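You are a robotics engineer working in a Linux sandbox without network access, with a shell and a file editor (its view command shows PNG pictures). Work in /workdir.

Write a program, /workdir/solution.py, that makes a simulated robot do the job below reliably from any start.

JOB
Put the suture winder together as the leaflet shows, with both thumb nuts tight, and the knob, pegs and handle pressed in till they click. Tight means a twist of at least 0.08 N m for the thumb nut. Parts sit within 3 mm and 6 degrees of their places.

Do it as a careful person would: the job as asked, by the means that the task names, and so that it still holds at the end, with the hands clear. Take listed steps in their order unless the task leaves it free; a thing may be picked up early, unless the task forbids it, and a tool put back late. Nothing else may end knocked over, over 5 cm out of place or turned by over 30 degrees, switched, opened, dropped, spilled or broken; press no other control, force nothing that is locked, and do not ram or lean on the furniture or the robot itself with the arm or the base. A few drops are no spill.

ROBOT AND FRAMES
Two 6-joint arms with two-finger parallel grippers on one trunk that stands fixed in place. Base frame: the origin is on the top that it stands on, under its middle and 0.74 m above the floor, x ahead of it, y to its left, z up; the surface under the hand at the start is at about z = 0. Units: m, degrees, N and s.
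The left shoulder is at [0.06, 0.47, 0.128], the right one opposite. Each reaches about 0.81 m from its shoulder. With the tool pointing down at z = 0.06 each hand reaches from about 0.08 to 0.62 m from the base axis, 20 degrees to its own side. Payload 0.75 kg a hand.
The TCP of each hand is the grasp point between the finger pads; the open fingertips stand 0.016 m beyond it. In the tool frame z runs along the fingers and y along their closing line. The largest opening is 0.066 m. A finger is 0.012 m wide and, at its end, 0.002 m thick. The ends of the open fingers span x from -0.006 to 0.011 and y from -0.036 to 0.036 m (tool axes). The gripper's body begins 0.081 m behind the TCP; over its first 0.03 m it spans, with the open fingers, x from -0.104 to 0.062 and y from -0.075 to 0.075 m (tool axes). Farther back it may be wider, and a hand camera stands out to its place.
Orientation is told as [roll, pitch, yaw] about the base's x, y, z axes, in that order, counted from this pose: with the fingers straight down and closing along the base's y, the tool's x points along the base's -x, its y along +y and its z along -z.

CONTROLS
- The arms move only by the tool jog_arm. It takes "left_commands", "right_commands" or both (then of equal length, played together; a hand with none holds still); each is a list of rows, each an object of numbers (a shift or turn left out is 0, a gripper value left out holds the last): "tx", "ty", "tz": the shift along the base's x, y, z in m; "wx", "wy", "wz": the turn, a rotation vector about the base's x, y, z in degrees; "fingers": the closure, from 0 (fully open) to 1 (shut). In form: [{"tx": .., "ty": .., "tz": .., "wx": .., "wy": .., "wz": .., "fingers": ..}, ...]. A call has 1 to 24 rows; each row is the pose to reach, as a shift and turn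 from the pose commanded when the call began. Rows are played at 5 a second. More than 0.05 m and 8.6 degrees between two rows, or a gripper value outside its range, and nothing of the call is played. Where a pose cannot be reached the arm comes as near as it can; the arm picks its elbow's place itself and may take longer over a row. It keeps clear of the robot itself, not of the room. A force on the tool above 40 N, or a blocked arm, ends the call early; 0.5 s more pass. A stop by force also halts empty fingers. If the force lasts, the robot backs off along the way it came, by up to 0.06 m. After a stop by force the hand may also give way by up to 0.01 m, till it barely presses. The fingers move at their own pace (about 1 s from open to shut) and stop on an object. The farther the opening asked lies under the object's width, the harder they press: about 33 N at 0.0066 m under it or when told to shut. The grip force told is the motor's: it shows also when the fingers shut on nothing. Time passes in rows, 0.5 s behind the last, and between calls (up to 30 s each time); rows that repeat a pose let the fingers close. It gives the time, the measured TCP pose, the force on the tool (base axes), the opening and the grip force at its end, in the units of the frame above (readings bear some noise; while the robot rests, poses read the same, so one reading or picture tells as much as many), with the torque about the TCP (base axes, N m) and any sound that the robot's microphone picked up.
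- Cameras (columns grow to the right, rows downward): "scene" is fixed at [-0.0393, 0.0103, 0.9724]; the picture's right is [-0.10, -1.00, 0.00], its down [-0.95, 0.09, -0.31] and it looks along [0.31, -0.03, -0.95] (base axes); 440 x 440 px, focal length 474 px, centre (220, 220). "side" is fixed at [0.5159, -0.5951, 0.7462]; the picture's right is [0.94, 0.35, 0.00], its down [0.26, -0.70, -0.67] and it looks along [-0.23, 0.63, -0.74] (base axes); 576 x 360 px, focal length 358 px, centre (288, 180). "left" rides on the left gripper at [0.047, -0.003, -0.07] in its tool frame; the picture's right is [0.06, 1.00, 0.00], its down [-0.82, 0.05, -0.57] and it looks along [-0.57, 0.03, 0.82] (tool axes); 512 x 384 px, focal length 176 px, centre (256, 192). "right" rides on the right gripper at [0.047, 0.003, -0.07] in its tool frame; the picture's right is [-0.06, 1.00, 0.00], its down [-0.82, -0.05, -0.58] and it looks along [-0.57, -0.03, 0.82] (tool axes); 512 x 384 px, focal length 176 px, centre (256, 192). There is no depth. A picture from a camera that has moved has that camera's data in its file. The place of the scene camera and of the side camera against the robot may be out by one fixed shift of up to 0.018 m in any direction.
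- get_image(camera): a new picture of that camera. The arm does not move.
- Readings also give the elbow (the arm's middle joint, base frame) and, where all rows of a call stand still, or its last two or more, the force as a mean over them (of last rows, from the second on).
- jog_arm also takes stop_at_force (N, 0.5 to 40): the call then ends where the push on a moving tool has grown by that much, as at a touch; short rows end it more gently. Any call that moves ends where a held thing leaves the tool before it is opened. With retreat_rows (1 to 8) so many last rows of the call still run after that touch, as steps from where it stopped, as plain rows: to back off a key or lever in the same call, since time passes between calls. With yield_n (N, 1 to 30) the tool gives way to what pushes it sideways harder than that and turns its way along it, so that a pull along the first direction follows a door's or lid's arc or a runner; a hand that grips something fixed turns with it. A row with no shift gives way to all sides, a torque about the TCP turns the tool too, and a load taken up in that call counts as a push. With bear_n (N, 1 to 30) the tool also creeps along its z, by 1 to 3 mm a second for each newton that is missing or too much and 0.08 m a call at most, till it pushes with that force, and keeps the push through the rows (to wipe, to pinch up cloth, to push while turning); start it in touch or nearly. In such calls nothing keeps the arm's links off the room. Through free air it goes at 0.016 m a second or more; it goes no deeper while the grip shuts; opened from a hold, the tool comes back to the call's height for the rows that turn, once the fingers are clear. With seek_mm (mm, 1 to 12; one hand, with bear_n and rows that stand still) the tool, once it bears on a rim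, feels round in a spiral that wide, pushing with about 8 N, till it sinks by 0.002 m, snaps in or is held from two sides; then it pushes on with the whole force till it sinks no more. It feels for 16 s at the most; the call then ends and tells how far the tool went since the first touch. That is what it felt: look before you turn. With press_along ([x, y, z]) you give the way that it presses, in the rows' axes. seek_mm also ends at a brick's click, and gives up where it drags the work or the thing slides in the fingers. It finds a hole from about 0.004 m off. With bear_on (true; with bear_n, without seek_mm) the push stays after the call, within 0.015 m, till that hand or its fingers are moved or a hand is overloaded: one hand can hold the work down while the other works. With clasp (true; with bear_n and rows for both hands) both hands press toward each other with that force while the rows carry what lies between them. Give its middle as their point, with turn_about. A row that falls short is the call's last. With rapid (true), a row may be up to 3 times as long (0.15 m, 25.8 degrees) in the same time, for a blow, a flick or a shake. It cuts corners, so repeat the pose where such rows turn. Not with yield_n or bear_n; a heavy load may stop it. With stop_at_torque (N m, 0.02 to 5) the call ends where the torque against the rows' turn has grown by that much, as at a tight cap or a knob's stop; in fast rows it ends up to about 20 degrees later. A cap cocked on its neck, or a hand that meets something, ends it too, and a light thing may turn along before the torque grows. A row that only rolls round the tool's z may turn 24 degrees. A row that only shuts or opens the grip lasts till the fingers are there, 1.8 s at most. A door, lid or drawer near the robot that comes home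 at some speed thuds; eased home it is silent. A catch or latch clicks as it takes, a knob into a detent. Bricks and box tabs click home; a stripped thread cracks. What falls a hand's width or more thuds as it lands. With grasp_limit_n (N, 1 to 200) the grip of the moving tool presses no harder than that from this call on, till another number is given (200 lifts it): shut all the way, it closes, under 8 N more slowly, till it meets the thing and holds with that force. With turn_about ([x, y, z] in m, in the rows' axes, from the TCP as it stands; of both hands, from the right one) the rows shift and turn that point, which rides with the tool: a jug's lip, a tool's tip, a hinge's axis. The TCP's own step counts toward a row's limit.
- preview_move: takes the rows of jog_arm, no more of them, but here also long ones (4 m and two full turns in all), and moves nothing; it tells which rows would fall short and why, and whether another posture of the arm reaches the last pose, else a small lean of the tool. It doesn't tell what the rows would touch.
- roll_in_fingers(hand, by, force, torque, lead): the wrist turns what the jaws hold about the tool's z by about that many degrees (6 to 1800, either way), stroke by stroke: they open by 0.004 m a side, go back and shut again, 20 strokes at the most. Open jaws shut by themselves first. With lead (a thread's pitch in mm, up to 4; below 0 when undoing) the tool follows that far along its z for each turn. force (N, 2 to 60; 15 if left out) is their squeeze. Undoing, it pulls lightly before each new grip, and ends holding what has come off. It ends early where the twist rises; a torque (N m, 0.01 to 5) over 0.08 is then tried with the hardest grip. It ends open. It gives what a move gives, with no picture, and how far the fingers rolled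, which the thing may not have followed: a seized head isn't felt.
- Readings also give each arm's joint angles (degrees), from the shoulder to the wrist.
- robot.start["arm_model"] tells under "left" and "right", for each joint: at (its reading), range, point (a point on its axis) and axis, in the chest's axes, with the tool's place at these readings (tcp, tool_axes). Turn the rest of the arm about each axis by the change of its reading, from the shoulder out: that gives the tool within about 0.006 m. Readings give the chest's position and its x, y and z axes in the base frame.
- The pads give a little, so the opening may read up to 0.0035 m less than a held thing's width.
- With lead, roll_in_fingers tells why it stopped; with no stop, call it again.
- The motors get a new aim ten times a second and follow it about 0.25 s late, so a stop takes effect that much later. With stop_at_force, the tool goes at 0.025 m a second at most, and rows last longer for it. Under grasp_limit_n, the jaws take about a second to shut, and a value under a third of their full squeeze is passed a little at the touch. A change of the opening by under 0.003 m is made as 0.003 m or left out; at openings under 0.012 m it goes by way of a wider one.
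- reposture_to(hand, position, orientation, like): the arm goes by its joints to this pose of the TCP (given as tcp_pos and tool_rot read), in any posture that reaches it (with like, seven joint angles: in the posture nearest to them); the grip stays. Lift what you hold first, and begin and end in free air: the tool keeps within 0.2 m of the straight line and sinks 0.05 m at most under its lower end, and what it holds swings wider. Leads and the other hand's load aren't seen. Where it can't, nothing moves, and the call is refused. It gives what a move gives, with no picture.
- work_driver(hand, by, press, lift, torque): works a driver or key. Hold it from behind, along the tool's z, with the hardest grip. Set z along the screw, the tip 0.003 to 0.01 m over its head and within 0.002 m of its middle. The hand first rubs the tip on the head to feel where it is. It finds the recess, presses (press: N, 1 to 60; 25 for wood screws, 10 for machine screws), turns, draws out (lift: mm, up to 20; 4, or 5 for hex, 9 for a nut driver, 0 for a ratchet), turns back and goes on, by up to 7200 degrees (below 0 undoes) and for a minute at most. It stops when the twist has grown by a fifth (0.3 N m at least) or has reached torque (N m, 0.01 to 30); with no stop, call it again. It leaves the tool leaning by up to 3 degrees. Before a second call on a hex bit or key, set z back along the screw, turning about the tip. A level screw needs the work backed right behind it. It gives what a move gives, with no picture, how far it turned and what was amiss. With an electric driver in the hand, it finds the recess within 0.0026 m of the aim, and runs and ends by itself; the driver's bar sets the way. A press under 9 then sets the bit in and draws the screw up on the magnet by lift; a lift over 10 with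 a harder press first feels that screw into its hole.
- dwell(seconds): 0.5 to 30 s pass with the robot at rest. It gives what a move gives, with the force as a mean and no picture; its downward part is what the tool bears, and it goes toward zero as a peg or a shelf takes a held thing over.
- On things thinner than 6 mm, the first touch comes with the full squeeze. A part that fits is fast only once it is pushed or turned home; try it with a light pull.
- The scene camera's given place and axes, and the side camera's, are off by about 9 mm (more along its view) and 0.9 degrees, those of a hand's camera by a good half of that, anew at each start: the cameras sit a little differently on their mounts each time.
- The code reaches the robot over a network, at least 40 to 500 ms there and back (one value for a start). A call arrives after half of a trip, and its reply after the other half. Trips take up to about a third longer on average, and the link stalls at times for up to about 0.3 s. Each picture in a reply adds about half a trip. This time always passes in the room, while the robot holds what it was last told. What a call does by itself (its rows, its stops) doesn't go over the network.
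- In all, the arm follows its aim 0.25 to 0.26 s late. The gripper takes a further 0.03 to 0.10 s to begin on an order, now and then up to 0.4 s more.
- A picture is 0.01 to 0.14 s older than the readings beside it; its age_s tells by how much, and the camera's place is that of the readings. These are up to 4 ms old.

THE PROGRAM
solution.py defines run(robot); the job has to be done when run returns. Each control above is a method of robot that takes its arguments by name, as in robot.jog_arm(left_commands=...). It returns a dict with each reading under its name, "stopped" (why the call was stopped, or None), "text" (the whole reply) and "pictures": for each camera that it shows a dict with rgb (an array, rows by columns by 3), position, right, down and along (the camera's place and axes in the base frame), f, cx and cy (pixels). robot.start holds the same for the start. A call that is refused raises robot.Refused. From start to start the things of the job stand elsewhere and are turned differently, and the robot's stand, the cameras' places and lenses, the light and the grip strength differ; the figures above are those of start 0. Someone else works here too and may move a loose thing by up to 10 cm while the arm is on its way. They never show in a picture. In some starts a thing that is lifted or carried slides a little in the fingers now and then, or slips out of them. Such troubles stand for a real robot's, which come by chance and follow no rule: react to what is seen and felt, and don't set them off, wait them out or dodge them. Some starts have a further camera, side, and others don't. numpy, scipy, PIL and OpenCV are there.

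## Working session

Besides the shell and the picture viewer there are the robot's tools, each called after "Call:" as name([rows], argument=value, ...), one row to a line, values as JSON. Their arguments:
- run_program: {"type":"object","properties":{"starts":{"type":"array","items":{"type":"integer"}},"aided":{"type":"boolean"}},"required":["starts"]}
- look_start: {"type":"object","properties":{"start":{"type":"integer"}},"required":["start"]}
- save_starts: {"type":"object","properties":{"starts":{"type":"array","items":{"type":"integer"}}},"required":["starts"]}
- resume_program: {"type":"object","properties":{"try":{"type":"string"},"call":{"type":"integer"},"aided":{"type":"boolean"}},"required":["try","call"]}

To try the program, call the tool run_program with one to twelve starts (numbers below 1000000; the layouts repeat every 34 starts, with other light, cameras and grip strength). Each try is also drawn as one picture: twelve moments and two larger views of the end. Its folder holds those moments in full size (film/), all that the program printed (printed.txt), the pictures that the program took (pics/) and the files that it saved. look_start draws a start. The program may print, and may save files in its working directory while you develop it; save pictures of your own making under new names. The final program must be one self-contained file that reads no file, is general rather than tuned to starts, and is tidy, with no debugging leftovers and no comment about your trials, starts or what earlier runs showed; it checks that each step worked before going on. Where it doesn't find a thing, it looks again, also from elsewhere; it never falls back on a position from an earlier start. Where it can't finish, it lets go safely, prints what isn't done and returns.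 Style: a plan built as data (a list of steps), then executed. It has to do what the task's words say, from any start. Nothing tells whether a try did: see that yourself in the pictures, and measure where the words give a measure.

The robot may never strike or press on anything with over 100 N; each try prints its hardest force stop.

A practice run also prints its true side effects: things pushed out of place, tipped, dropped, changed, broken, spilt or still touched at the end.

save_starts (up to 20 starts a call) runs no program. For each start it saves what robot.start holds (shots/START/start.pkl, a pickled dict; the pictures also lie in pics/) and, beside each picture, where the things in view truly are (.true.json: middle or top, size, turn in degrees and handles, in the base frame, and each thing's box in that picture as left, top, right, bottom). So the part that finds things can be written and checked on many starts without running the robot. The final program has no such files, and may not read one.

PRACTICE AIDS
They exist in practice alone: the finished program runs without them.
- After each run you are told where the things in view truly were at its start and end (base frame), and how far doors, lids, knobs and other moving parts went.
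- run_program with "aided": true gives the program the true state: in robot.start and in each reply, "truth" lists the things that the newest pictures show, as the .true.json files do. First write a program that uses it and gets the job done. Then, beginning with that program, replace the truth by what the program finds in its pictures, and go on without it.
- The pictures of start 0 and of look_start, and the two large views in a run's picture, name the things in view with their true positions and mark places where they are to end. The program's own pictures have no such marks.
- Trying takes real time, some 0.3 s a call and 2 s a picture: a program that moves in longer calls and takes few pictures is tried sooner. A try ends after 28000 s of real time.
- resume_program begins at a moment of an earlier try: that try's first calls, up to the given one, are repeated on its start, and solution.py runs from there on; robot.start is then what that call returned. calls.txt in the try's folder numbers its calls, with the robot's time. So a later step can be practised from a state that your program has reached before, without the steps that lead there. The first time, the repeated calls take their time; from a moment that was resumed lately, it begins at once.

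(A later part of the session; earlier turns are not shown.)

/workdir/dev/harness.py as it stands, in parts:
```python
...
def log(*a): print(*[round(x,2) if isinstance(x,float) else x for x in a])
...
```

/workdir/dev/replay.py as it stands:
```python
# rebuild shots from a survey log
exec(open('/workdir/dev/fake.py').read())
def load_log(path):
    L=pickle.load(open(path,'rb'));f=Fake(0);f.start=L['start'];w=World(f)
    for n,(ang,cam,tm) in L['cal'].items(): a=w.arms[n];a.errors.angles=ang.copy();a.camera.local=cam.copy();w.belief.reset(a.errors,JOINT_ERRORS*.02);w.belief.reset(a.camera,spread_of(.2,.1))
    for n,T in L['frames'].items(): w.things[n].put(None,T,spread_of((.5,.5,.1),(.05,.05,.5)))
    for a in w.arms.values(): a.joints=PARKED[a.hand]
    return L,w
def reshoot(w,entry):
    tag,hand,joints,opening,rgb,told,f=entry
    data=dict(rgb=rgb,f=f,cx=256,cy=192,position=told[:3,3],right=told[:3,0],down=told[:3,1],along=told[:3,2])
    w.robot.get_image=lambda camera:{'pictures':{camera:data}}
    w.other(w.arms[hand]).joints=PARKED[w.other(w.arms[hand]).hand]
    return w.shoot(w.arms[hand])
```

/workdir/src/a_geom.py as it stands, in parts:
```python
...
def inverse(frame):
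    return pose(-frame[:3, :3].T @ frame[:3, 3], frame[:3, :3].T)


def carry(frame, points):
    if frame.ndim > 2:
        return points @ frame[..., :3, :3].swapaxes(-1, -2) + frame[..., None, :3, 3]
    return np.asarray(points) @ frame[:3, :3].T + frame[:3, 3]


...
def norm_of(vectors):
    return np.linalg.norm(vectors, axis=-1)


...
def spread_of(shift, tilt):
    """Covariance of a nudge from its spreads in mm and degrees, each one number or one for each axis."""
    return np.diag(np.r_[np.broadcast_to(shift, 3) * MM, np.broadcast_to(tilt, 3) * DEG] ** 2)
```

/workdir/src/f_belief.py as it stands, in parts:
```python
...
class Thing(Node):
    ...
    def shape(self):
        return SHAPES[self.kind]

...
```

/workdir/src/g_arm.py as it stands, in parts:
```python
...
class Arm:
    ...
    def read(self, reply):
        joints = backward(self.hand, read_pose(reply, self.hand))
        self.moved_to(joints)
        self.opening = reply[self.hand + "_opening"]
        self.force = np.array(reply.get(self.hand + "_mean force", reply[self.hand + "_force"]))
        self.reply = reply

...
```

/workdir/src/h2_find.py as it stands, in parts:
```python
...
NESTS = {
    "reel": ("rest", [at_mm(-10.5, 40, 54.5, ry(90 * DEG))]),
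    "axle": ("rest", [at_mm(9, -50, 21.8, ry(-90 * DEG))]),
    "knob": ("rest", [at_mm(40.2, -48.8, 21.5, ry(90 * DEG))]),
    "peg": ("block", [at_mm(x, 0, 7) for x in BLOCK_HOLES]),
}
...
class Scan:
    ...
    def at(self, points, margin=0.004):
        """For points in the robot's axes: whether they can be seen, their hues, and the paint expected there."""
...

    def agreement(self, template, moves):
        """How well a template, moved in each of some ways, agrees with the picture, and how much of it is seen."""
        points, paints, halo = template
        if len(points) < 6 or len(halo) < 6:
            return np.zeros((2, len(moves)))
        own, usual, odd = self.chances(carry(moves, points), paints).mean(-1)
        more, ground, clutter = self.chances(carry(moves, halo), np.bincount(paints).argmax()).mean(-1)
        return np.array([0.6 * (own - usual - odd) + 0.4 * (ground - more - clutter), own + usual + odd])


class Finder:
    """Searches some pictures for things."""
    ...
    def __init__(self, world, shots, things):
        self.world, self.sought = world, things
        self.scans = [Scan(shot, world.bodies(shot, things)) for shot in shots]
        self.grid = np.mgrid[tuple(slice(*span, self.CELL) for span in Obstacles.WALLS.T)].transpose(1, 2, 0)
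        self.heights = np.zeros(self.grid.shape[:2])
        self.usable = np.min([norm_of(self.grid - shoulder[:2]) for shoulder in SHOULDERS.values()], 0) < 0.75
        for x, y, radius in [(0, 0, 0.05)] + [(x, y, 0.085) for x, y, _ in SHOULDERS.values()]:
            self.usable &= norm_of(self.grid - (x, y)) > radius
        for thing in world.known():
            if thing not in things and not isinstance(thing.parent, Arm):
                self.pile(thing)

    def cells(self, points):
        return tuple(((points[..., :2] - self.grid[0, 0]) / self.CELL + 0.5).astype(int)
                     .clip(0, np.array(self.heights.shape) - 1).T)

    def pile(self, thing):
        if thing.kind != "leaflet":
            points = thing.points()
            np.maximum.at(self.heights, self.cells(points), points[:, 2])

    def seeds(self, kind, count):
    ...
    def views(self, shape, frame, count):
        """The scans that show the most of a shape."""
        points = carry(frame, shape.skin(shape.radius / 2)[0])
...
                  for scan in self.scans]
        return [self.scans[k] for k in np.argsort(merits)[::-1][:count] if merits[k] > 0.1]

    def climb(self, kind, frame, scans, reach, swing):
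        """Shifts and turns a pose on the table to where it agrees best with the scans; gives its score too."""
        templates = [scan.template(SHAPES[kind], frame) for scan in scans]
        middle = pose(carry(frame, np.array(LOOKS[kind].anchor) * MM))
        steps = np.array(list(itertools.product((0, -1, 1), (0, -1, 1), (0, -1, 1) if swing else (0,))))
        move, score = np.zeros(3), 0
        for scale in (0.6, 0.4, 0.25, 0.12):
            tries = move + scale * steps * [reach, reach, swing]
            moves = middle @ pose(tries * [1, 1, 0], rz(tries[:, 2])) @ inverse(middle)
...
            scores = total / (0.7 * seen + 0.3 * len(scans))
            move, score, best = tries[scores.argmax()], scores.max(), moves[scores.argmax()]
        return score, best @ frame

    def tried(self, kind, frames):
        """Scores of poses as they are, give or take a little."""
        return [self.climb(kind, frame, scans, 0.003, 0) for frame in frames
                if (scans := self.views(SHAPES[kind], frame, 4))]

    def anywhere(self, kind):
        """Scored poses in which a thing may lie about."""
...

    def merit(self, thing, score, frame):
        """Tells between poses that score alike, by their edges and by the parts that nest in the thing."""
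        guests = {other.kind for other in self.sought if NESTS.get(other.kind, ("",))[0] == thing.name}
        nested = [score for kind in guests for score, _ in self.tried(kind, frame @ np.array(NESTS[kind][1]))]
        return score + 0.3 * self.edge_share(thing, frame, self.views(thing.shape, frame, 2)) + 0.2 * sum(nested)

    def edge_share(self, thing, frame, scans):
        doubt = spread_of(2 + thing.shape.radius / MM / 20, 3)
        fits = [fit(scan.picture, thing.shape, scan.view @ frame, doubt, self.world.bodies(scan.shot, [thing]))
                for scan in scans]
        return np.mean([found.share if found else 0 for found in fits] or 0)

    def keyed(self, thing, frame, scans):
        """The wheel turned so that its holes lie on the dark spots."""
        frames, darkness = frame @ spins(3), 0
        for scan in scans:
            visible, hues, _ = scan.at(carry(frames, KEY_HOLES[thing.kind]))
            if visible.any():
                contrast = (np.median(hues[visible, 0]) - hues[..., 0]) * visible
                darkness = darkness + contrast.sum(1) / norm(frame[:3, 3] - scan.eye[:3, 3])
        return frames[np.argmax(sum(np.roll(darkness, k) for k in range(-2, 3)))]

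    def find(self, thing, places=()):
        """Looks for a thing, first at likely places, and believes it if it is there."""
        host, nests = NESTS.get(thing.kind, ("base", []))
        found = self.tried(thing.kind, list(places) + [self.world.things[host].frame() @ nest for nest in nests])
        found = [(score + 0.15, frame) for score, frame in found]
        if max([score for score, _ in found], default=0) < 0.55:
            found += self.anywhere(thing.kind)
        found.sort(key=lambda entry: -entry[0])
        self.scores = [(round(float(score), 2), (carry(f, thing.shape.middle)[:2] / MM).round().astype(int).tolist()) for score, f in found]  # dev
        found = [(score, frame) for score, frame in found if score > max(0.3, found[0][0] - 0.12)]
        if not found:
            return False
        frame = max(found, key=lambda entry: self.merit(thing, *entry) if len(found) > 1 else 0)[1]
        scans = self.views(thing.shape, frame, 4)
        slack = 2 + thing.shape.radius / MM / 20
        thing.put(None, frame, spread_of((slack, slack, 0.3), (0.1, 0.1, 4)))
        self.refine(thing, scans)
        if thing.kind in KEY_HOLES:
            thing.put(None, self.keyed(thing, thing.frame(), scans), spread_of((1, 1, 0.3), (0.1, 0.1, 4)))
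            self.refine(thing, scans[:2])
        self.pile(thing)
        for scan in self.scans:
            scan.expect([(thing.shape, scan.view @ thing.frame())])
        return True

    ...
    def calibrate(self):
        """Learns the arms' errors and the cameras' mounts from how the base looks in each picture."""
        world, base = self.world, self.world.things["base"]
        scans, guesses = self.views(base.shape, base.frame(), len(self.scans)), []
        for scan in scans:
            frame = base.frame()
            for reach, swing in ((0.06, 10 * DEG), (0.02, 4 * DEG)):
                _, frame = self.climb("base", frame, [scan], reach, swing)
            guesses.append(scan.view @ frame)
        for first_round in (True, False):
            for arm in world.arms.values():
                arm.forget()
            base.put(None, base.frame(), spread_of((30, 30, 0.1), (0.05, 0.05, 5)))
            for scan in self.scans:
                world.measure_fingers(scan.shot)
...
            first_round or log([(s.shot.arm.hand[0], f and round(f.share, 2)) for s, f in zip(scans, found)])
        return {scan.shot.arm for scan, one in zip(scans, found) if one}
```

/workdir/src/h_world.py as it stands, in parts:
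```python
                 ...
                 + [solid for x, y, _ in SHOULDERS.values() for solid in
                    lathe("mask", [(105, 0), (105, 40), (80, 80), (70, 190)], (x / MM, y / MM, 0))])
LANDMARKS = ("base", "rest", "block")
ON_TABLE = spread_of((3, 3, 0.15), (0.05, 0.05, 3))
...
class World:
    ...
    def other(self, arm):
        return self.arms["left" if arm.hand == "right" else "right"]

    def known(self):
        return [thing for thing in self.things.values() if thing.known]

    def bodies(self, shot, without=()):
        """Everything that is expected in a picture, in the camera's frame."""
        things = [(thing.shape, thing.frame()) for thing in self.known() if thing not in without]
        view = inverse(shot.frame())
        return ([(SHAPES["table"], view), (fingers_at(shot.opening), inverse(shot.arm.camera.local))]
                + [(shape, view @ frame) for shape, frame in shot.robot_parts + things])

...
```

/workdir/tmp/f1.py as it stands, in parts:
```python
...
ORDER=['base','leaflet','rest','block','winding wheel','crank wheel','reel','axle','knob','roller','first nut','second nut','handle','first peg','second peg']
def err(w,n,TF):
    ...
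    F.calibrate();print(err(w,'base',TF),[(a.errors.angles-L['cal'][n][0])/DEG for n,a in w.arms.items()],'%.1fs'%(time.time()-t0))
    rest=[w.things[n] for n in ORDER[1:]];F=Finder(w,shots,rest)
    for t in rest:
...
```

View /workdir/tmp/a.png

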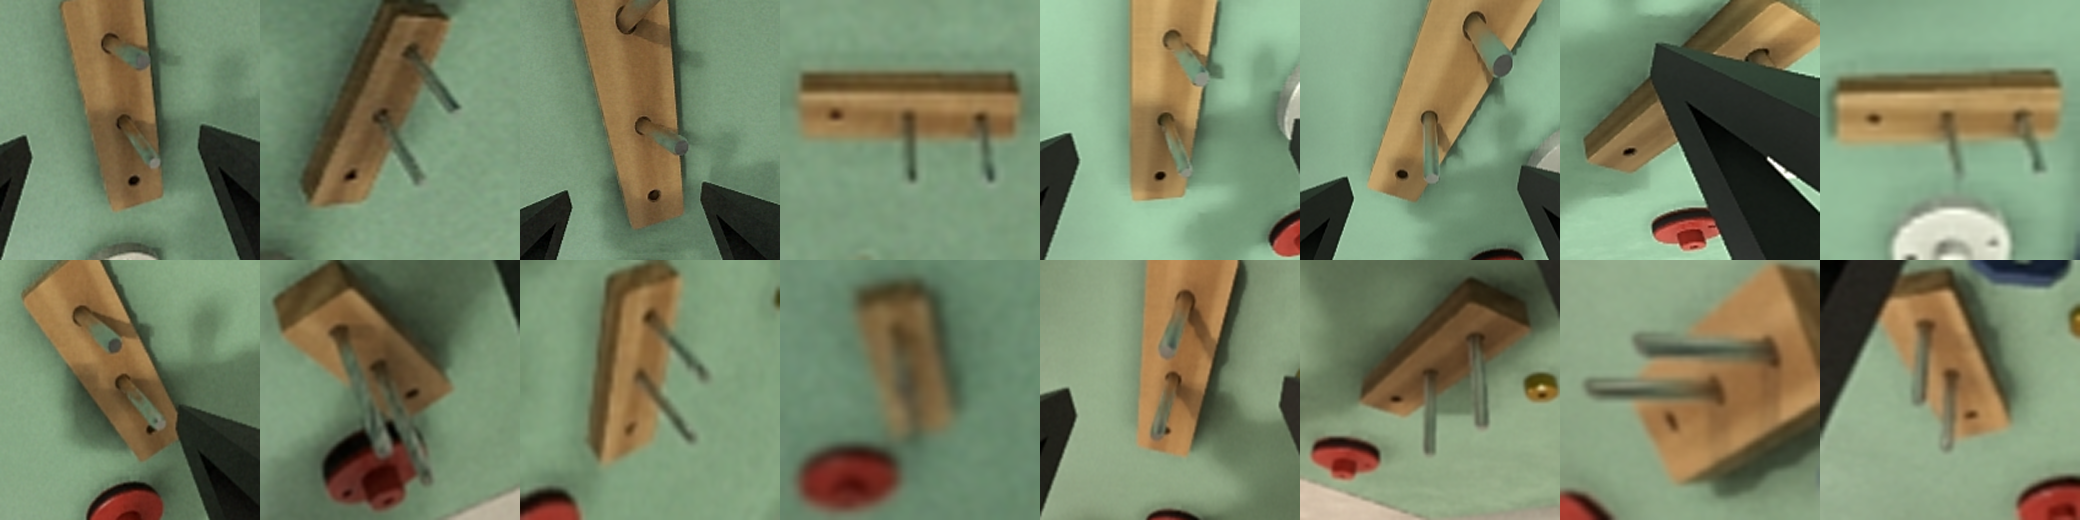

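```bash
cd /workdir; python3 - <<'E'
p='src/h2_find.py';s=open(p).read()
s=s.replace('''    def agreement(self, template, moves):''','''    def agreement(self, template, moves, lonely):''')
s=s.replace('''        return np.array([0.6 * (own - usual - odd) + 0.4 * (ground - more - clutter), own + usual + odd])''','''        return np.array([own - lonely * (more + clutter), own + usual + odd])''')
s=s.replace('''        more, ground, clutter =''','''        more, _, clutter =''')
s=s.replace('''        """How well a template, moved in each of some ways, agrees with the picture, and how much of it is seen."""''','''        """How well a template, moved in each of some ways, agrees with the picture, and how much of it is seen.

        `lonely` is how much it counts that its surroundings look as expected.
        """''')
s=s.replace('''            total, seen = sum(scan.agreement(template, moves) for scan, template in zip(scans, templates))''','''            total, seen = sum(scan.agreement(template, moves, lonely) for scan, template in zip(scans, templates))''')
s=s.replace('''        move, score = np.zeros(3), 0
''','''        move, lonely = np.zeros(3), np.interp(SHAPES[kind].radius, (0.06, 0.12, 0.25), (1.5, 0.8, 0.2))
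''')
a=s.index('    def merit(');b=s.index('    def keyed(')
s=s[:a]+'''    def merit(self, thing, score, frame):
        """Adds to a pose's score how well its edges fit, and how well the parts that nest in the thing do."""
        scans, doubt = self.views(thing.shape, frame, 3), spread_of(2 + thing.shape.radius / MM / 20, 3)
        fits = [fit(scan.picture, thing.shape, scan.view @ frame, doubt, self.world.bodies(scan.shot, self.sought))
                for scan in scans]
        guests = {other.kind for other in self.sought if NESTS.get(other.kind, ("",))[0] == thing.name}
        nested = [max(score, 0) for kind in guests for score, _ in self.tried(kind, frame @ np.array(NESTS[kind][1]))]
        return score + np.mean([found.share if found else 0 for found in fits] or 0) + 0.2 * sum(nested)

'''+s[b:]
a=s.index('        found = self.tried(thing.kind, list(places)');b=s.index('        scans = self.views(thing.shape, frame, 4)\n        slack')
s=s[:a]+'''        places = list(places) + [self.world.things[host].frame() @ nest for nest in nests]
        found = [(self.merit(thing, score, frame) + 0.3, frame) for score, frame in self.tried(thing.kind, places)]
        if max([merit for merit, _ in found], default=0) < (0.65 if thing.kind == "peg" else 1.2):
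            found += [(self.merit(thing, score, frame), frame) for score, frame in self.anywhere(thing.kind) if score > 0]
        merit, frame = max(found, key=lambda entry: entry[0], default=(0, None))
        self.scores = [(round(float(score), 2), (carry(f, thing.shape.middle)[:2] / MM).round().astype(int).tolist()) for score, f in sorted(found, key=lambda e: -e[0])]  # dev
        log("find", thing.name, len(self.scans), str(self.scores[:3]).replace(" ", ""))
        if merit < (0.65 if thing.kind == "peg" else 0.8):
            return False
        self.sought.remove(thing)
'''+s[b:]
s=s.replace("self.world, self.sought = world, things","self.world, self.sought = world, list(things)")
s=s.replace('''        for thing in world.known():
            if thing not in things and not''','''        for x, y, _ in SHOULDERS.values():
            self.usable &= norm_of(self.grid - (x - 0.12, y)) > 0.06
        for thing in world.known():
            if thing not in things and not''')
s=s.replace('''        if thing.kind != "leaflet":
            points = thing.points()
            np.maximum.at(self.heights, self.cells(points), points[:, 2])
''','''        if thing.kind == "leaflet":
            local = carry(inverse(thing.frame()), np.dstack([self.grid, 0 * self.heights]))
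            self.usable &= (abs(local[..., :2]) > thing.shape.high[:2]).any(-1)
        else:
            points = thing.points()
            np.maximum.at(self.heights, self.cells(points), points[:, 2])
''')
s=s.replace('''            first_round or log([(s.shot.arm.hand[0], f and round(f.share, 2)) for s, f in zip(scans, found)])
''','').replace("for first_round in (True, False):","for _ in range(2):")
s=s.replace('''        return {scan.shot.arm for scan''','''        log("calibrate", [(s.shot.arm.hand[0], f and round(float(f.share), 2)) for s, f in zip(scans, found)])
        return {scan.shot.arm for scan''')
open(p,'w').write(s)
p='src/h_world.py';s=open(p).read()
s=s.replace('''(70, 190)], (x / MM, y / MM, 0))])''','''(70, 190)], (x / MM, y / MM, 0))
                    + box("mask", (x / MM - 200, x / MM), (y / MM - 70, y / MM + 70), (0, 80))])''')
open(p,'w').write(s)
p='tmp/f1.py';s=open(p).read()
a=s.index("    rest=[w.things")
s=s[:a]+'''    F=Finder(w,shots,[w.things['leaflet']]);F.find(w.things['leaflet']);print(err(w,'leaflet',TF))
    shots+=[reshoot(w,e) for e in L['log'] if e[0]=='base'];Finder(w,shots,[B]).calibrate();print(err(w,'base',TF))
    rest=[w.things[n] for n in ORDER[1:]];F=Finder(w,shots,rest)
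    for t in rest:
        t0=time.time();ok=F.find(t);print('     ',err(w,t.name,TF) if ok else 'MISSING','%.1fs'%(time.time()-t0))
'''
open(p,'w').write(s)
E
python3 tmp/f1.py 2 12 5 26| sed 's/np.float64//g' | awk '/^find/{printf "%s",$0;next}{print}' | cut -c1-150
```

```text
find base 10 [(1.56,[300,-2]),(1.53,[300,-1]),(1.4,[327,1])]2 base True [(1.56, [300, -2]), (1.53, [300, -1]), (1.4, [327, 1]), (1.09, [307, -1])] 2.4
calibrate [('l', 0.71), ('r', 0.89), ('r', 0.86), ('l', 0.73), ('r', 0.9), ('l', 0.79)]
8.0/0 [array([-0.74,  1.03, -2.05,  2.13,  1.52, -0.43]), array([-0.14,  1.25, -1.63,  0.27,  0.38, -0.21])] 3.8s
find leaflet 10 [(1.48,[541,107]),(0.79,[553,66]),(0.6,[481,133])]3.1/1
calibrate [('l', 0.88), ('r', 0.87), ('r', 0.91), ('l', 0.85), ('r', 0.91), ('r', 0.78), ('r', 0.89), ('r', 0.9), ('l', 0.87), ('l', 0.81), ('l', 0.71
5.0/0
find leaflet 18 [(1.61,[538,104]),(0.83,[611,36]),(0.64,[555,-9])]      4.4/1 1.5s
find rest 18 [(1.61,[298,252]),(1.6,[301,252]),(1.58,[296,251])]      6.3/91 1.8s
find block 18 [(1.84,[411,-263]),(1.67,[410,-263]),(0.41,[-313,-362])]      3.2/1 1.0s
find winding wheel 18 [(1.59,[377,-424]),(0.22,[732,-535]),(0.16,[733,-420])]      2.5/0 0.5s
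find crank wheel 18 [(1.58,[68,-119]),(0.33,[234,191])]      4.0/0 0.5s
find reel 18 [(1.31,[335,253]),(0.96,[336,255]),(0.31,[298,216])]      7.3/1 1.2s
find axle 18 [(1.51,[243,273]),(1.17,[241,324]),(0.92,[228,318])]      7.4/9 1.2s
find knob 18 [(1.77,[248,200]),(1.77,[248,201]),(1.47,[249,201])]      5.9/4 1.5s
find roller 18 [(1.57,[163,319]),(1.17,[164,317]),(1.11,[163,318])]      7.4/0 0.8s
find first nut 18 [(1.49,[585,-301]),(1.4,[582,-300]),(1.37,[132,-252])]      5.1/0 0.7s
find second nut 18 [(1.37,[132,-252]),(1.23,[131,-250]),(1.23,[133,-250])]      3.0/0 0.8s
find handle 18 [(1.49,[221,-220]),(1.43,[220,-219]),(1.3,[231,-224])]      2.0/2 1.2s
find first peg 18 [(1.05,[412,-216]),(1.04,[410,-259]),(0.52,[404,-305])]      2.9/0 0.2s
find second peg 18 [(1.07,[412,-216]),(0.83,[409,-262]),(0.52,[404,-305])]      2.4/0 0.2s
find base 10 [(1.58,[428,59]),(1.54,[423,53]),(1.5,[430,55])]12 base True [(1.58, [428, 59]), (1.54, [423, 53]), (1.5, [430, 55]), (1.13, [418, 55])] 
calibrate [('l', 0.83), ('r', 0.82), ('l', 0.8), ('r', 0.68), ('l', 0.8), ('r', 0.78), ('l', 0.88), ('l', 0.97), ('r', 0.92)]
0.7/0 [array([-0.11, -0.11,  0.14,  0.27, -0.03, -0.35]), array([ 0.03,  0.44, -1.09,  0.04,  0.86,  0.42])] 3.6s
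find leaflet 10 [(1.64,[630,38]),(1.21,[671,15]),(0.61,[486,-121])]1.5/0
calibrate [('r', 0.83), ('r', 0.82), ('l', 0.85), ('l', 0.91), ('r', 0.82), ('r', 0.82), ('l', 0.86), ('r', 0.83), ('l', 0.84), ('l', 0.89), ('l', 0.8
1.4/0
find leaflet 18 [(1.52,[630,36]),(0.8,[554,-193]),(0.78,[639,-161])]      3.2/1 1.5s
find rest 18 [(1.55,[403,351]),(1.55,[405,349]),(1.49,[405,351])]      2.2/0 1.7s
find block 18 [(1.75,[329,-189]),(0.82,[324,-161]),(0.64,[336,-235])]      2.2/0 1.1s
find winding wheel 18 [(1.64,[455,-181]),(0.65,[-84,-359]),(0.33,[640,-602])]      1.9/0 0.5s
find crank wheel 18 [(1.7,[498,-339]),(0.36,[335,298])]      1.8/2 0.4s
find reel 18 [(1.62,[443,341])]      1.8/0 0.1s
find axle 18 [(1.89,[359,384])]      1.4/1 0.1s
find knob 18 [(2.09,[346,311])]      2.1/1 0.1s
find roller 18 [(1.61,[192,95]),(1.09,[191,95]),(1.06,[192,95])]      1.6/0 0.9s
find first nut 18 [(1.5,[216,-156]),(1.28,[109,-159]),(1.16,[217,-156])]      2.6/0 0.9s
find second nut 18 [(1.28,[109,-159]),(1.21,[110,-160]),(1.2,[109,-160])]      2.0/0 0.9s
find handle 18 [(1.61,[272,2]),(1.6,[273,3]),(1.4,[269,-5])]      2.1/178 1.2s
find first peg 18 [(1.43,[327,-144]),(0.91,[329,-188]),(0.34,[324,-233])]      2.5/0 0.2s
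find second peg 18 [(1.02,[327,-141]),(1.01,[329,-187]),(0.35,[324,-232])]      2.4/0 0.2s
find base 10 [(1.69,[244,-19]),(1.22,[243,-19]),(1.01,[240,-21])]5 base True [(1.69, [244, -19]), (1.22, [243, -19]), (1.01, [240, -21]), (0.68, [256,
calibrate [('r', 0.85), ('l', 0.81), ('r', 0.79), ('l', 0.69), ('r', 0.73), ('l', 0.88), ('r', 0.97), ('l', 0.78)]
4.0/0 [array([-0.68,  0.65, -0.98,  0.28,  0.27,  0.04]), array([ 0.24,  0.2 , -0.4 , -0.06,  0.61,  0.52])] 3.5s
find leaflet 10 [(1.64,[631,-24]),(0.82,[548,-96]),(0.8,[577,-244])]8.0/1
calibrate [('r', 0.83), ('r', 0.73), ('l', 0.81), ('l', 0.88), ('l', 0.85), ('r', 0.84), ('l', 0.86), ('r', 0.7), ('r', 0.78), ('r', 0.78), ('r', 0.84
2.0/0
find leaflet 18 [(1.54,[631,-20]),(0.74,[639,9]),(0.71,[689,-214])]      6.4/1 1.5s
find rest 18 [(1.67,[248,255]),(1.64,[248,256]),(1.62,[248,254])]      1.0/0 1.8s
find block 18 [(1.8,[441,-306]),(1.72,[439,-298]),(1.57,[448,-323])]      4.5/1 1.1s
find winding wheel 18 [(1.82,[447,-42]),(0.34,[-79,95]),(0.3,[-77,-359])]      4.1/0 0.6s
find crank wheel 18 [(1.53,[421,-442]),(0.38,[207,176])]      5.5/1 0.5s
find reel 18 [(1.46,[286,266])]      1.5/0 0.1s
find axle 18 [(1.92,[194,261])]      0.4/1 0.1s
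find knob 18 [(2.14,[218,192])]      1.0/1 0.1s
find roller 18 [(1.55,[406,89]),(1.19,[406,89]),(1.19,[406,89])]      2.7/0 1.0s
find first nut 18 [(1.48,[154,-250]),(1.42,[570,-262]),(1.06,[154,-247])]      3.9/0 0.8s
find second nut 18 [(1.42,[570,-262]),(1.08,[566,-263]),(1.05,[567,-262])]      6.5/0 0.9s
find handle 18 [(1.58,[266,-296]),(1.57,[267,-295]),(1.39,[257,-299])]      3.7/179 1.3s
find first peg 18 [(1.41,[441,-307]),(1.3,[426,-265]),(0.31,[454,-346])]      49.5/0 0.1s
find second peg 18 [(1.3,[426,-265]),(0.59,[438,-306]),(0.35,[454,-346])]      6.6/0 0.1s
find base 10 [(1.36,[421,-57]),(1.35,[403,-51]),(0.93,[406,-62])]26 base True [(1.36, [421, -57]), (1.35, [403, -51]), (0.93, [406, -62]), (0.91, [406
calibrate [('r', 0.7), ('r', 0.66), ('l', 0.9), ('l', 0.67), ('l', 0.95), ('r', None), ('r', 0.86), ('r', 0.75), ('l', 0.9), ('l', 0.93)]
2.5/0 [array([ 0.04,  1.01, -1.56, -0.2 ,  0.74, -0.16]), array([ 0.96,  3.49, -5.41, -0.57,  2.88,  1.27])] 3.7s
find leaflet 10 [(1.58,[632,-10]),(0.86,[563,52]),(0.78,[755,2])]1.2/1
calibrate [('l', 0.83), ('r', 0.82), ('l', 0.89), ('r', 0.81), ('r', 0.79), ('l', 0.9), ('l', 0.87), ('r', None), ('r', 0.71), ('l', 0.87), ('r', 0.67
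3.6/0
find leaflet 18 [(1.46,[634,-11]),(0.83,[490,-209]),(0.68,[609,-278])]      4.2/0 1.8s
find rest 18 [(1.55,[391,320]),(1.52,[392,320]),(1.48,[391,320])]      4.9/90 1.8s
find block 18 [(1.75,[355,-283]),(1.73,[353,-279]),(0.3,[356,-214])]      3.5/0 1.2s
find winding wheel 18 [(1.51,[236,-199]),(0.38,[-77,-360]),(0.04,[-73,-273])]      3.3/1 0.5s
find crank wheel 18 [(1.61,[444,-476]),(0.42,[329,292])]      2.1/1 0.5s
find reel 18 [(1.22,[424,297]),(1.13,[425,295]),(0.31,[-266,-439])]      5.5/0 1.1s
find axle 18 [(1.49,[366,370]),(1.08,[403,395]),(0.94,[165,-42])]      5.4/9 1.2s
find knob 18 [(1.74,[323,307]),(1.65,[322,307]),(1.61,[324,308])]      4.4/3 1.4s
find roller 18 [(1.69,[237,-48]),(1.12,[236,-48]),(1.06,[237,-48])]      4.3/0 1.1s
find first nut 18 [(1.53,[554,-264]),(1.37,[432,-249]),(1.22,[431,-245])]      2.9/0 1.0s
find second nut 18 [(1.37,[432,-249]),(1.22,[431,-245]),(1.18,[431,-245])]      3.7/0 1.0s
find handle 18 [(1.6,[176,-33]),(1.55,[177,-32]),(1.44,[187,-27])]      3.2/5 1.4s
find first peg 18 [(1.1,[355,-284]),(1.04,[341,-242]),(0.35,[368,-328])]      4.2/0 0.2s
find second peg 18 [(1.03,[341,-242]),(1.02,[355,-283]),(0.27,[369,-327])]      4.4/0 0.2s
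```

```bash
cd /workdir; sed -n '/^class Finder/,$p' src/h2_find.py
```

```text
class Finder:
    """Searches some pictures for things."""

    CELL = 0.005

    def __init__(self, world, shots, things):
        self.world, self.sought = world, list(things)
        self.scans = [Scan(shot, world.bodies(shot, things)) for shot in shots]
        self.grid = np.mgrid[tuple(slice(*span, self.CELL) for span in Obstacles.WALLS.T)].transpose(1, 2, 0)
        self.heights = np.zeros(self.grid.shape[:2])
        self.usable = np.min([norm_of(self.grid - shoulder[:2]) for shoulder in SHOULDERS.values()], 0) < 0.75
        for x, y, radius in [(0, 0, 0.05)] + [(x, y, 0.085) for x, y, _ in SHOULDERS.values()]:
            self.usable &= norm_of(self.grid - (x, y)) > radius
        for x, y, _ in SHOULDERS.values():
            self.usable &= norm_of(self.grid - (x - 0.12, y)) > 0.06
        for thing in world.known():
            if thing not in things and not isinstance(thing.parent, Arm):
                self.pile(thing)

    def cells(self, points):
        return tuple(((points[..., :2] - self.grid[0, 0]) / self.CELL + 0.5).astype(int)
                     .clip(0, np.array(self.heights.shape) - 1).T)

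    def pile(self, thing):
        if thing.kind == "leaflet":
            local = carry(inverse(thing.frame()), np.dstack([self.grid, 0 * self.heights]))
            self.usable &= (abs(local[..., :2]) > thing.shape.high[:2]).any(-1)
        else:
            points = thing.points()
            np.maximum.at(self.heights, self.cells(points), points[:, 2])

    def seeds(self, kind, count):
        """Spots where the pictures agree on a patch of the thing's paint and size."""
        look, votes = LOOKS[kind], np.zeros((2, *self.heights.shape))
        points = np.dstack([self.grid, self.heights + carry(resting(kind), np.array(look.anchor) * MM)[2]])
        for scan in self.scans:
            chances = scan.chances(points, PAINT[look.paint], 0.01)
            votes += np.array([chances[0], chances.sum(0)]) / norm_of(points - scan.eye[:3, 3]).clip(0.15)
        votes, size = self.usable * votes[0] / (votes[1] + 1), 0.5 * look.size * MM / self.CELL
        merit = cv2.GaussianBlur(votes, (0, 0), size) - cv2.GaussianBlur(votes, (0, 0), 2.2 * size)
        for _ in range(count):
            best = np.unravel_index(merit.argmax(), merit.shape)
            if merit[best] < 0.015:
                return
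            merit[norm_of(self.grid - self.grid[best]) < 2 * look.size * MM] = 0
            yield np.r_[self.grid[best], self.heights[best]]

    def views(self, shape, frame, count):
        """The scans that show the most of a shape."""
        points = carry(frame, shape.skin(shape.radius / 2)[0])
        merits = [scan.at(points)[0].mean() ** 2 / (norm(points.mean(0) - scan.eye[:3, 3]) + 0.1)
                  for scan in self.scans]
        return [self.scans[k] for k in np.argsort(merits)[::-1][:count] if merits[k] > 0.1]

    def climb(self, kind, frame, scans, reach, swing):
        """Shifts and turns a pose on the table to where it agrees best with the scans; gives its score too."""
        templates = [scan.template(SHAPES[kind], frame) for scan in scans]
        middle = pose(carry(frame, np.array(LOOKS[kind].anchor) * MM))
        steps = np.array(list(itertools.product((0, -1, 1), (0, -1, 1), (0, -1, 1) if swing else (0,))))
        move, lonely = np.zeros(3), np.interp(SHAPES[kind].radius, (0.06, 0.12, 0.25), (1.5, 0.8, 0.2))
        for scale in (0.6, 0.4, 0.25, 0.12):
            tries = move + scale * steps * [reach, reach, swing]
            moves = middle @ pose(tries * [1, 1, 0], rz(tries[:, 2])) @ inverse(middle)
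            total, seen = sum(scan.agreement(template, moves, lonely) for scan, template in zip(scans, templates))
            scores = total / (0.7 * seen + 0.3 * len(scans))
            move, score, best = tries[scores.argmax()], scores.max(), moves[scores.argmax()]
        return score, best @ frame

    def tried(self, kind, frames):
        """Scores of poses as they are, give or take a little."""
        return [self.climb(kind, frame, scans, 0.003, 0) for frame in frames
                if (scans := self.views(SHAPES[kind], frame, 4))]

    def anywhere(self, kind):
        """Scored poses in which a thing may lie about."""
        look, shape, rough, found = LOOKS[kind], SHAPES[kind], [], []
        for spot in self.seeds(kind, 4):
            for order, (tilt, span) in enumerate(look.tilts.items()):
                for frame in pose(spot) @ spins(30, span) @ resting(kind, tilt):
                    scans, swing = self.views(shape, frame, 4), (span > 1) * 15 * DEG
                    if scans:
                        score, frame = self.climb(kind, frame, scans[:2], 0.7 * look.size * MM, swing)
                        rough.append((score - 0.1 * bool(order), 0.1 * bool(order), frame, scans, swing))
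        for _, handicap, frame, scans, swing in sorted(rough, key=lambda entry: -entry[0]):
            if len(found) < 4 and all(norm(difference(frame, other) / np.repeat([shape.radius, 0.8], 3)) > 0.7
                                      for _, other in found):
                for share in (1, 0.4):
                    score, frame = self.climb(kind, frame, scans, 0.4 * share * look.size * MM, share * swing)
                found.append((score - handicap, frame))
        return found

    def merit(self, thing, score, frame):
        """Adds to a pose's score how well its edges fit, and how well the parts that nest in the thing do."""
        scans, doubt = self.views(thing.shape, frame, 3), spread_of(2 + thing.shape.radius / MM / 20, 3)
        fits = [fit(scan.picture, thing.shape, scan.view @ frame, doubt, self.world.bodies(scan.shot, self.sought))
                for scan in scans]
        guests = {other.kind for other in self.sought if NESTS.get(other.kind, ("",))[0] == thing.name}
        nested = [max(score, 0) for kind in guests for score, _ in self.tried(kind, frame @ np.array(NESTS[kind][1]))]
        return score + np.mean([found.share if found else 0 for found in fits] or 0) + 0.2 * sum(nested)

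    def keyed(self, thing, frame, scans):
        """The wheel turned so that its holes lie on the dark spots."""
        frames, darkness = frame @ spins(3), 0
        for scan in scans:
            visible, hues, _ = scan.at(carry(frames, KEY_HOLES[thing.kind]))
            if visible.any():
                contrast = (np.median(hues[visible, 0]) - hues[..., 0]) * visible
                darkness = darkness + contrast.sum(1) / norm(frame[:3, 3] - scan.eye[:3, 3])
        return frames[np.argmax(sum(np.roll(darkness, k) for k in range(-2, 3)))]

    def find(self, thing, places=()):
        """Looks for a thing, first at likely places, and believes it if it is there."""
        host, nests = NESTS.get(thing.kind, ("base", []))
        places = list(places) + [self.world.things[host].frame() @ nest for nest in nests]
        found = [(self.merit(thing, score, frame) + 0.3, frame) for score, frame in self.tried(thing.kind, places)]
        if max([merit for merit, _ in found], default=0) < (0.65 if thing.kind == "peg" else 1.2):
            found += [(self.merit(thing, score, frame), frame) for score, frame in self.anywhere(thing.kind) if score > 0]
        merit, frame = max(found, key=lambda entry: entry[0], default=(0, None))
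        self.scores = [(round(float(score), 2), (carry(f, thing.shape.middle)[:2] / MM).round().astype(int).tolist()) for score, f in sorted(found, key=lambda e: -e[0])]  # dev
        log("find", thing.name, len(self.scans), str(self.scores[:3]).replace(" ", ""))
        if merit < (0.65 if thing.kind == "peg" else 0.8):
            return False
        self.sought.remove(thing)
        scans = self.views(thing.shape, frame, 4)
        slack = 2 + thing.shape.radius / MM / 20
        thing.put(None, frame, spread_of((slack, slack, 0.3), (0.1, 0.1, 4)))
        self.refine(thing, scans)
        if thing.kind in KEY_HOLES:
            thing.put(None, self.keyed(thing, thing.frame(), scans), spread_of((1, 1, 0.3), (0.1, 0.1, 4)))
            self.refine(thing, scans[:2])
        self.pile(thing)
        for scan in self.scans:
            scan.expect([(thing.shape, scan.view @ thing.frame())])
        return True

    def refine(self, thing, scans):
        for scan in scans:
            self.world.measure(scan.shot, thing)

    def calibrate(self):
        """Learns the arms' errors and the cameras' mounts from how the base looks in each picture."""
        world, base = self.world, self.world.things["base"]
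        scans, guesses = self.views(base.shape, base.frame(), len(self.scans)), []
        for scan in scans:
            frame = base.frame()
            for reach, swing in ((0.06, 10 * DEG), (0.02, 4 * DEG)):
                _, frame = self.climb("base", frame, [scan], reach, swing)
            guesses.append(scan.view @ frame)
        for _ in range(2):
            for arm in world.arms.values():
                arm.forget()
            base.put(None, base.frame(), spread_of((30, 30, 0.1), (0.05, 0.05, 5)))
            for scan in self.scans:
                world.measure_fingers(scan.shot)
            found = [world.measure(scan.shot, base, 0.6, scan.shot.frame() @ guess) for scan, guess in zip(scans, guesses)]
            guesses = [one.frame if one else inverse(scan.shot.frame()) @ base.frame() for one, scan in zip(found, scans)]
        log("calibrate", [(s.shot.arm.hand[0], f and round(float(f.share), 2)) for s, f in zip(scans, found)])
        return {scan.shot.arm for scan, one in zip(scans, found) if one}
```

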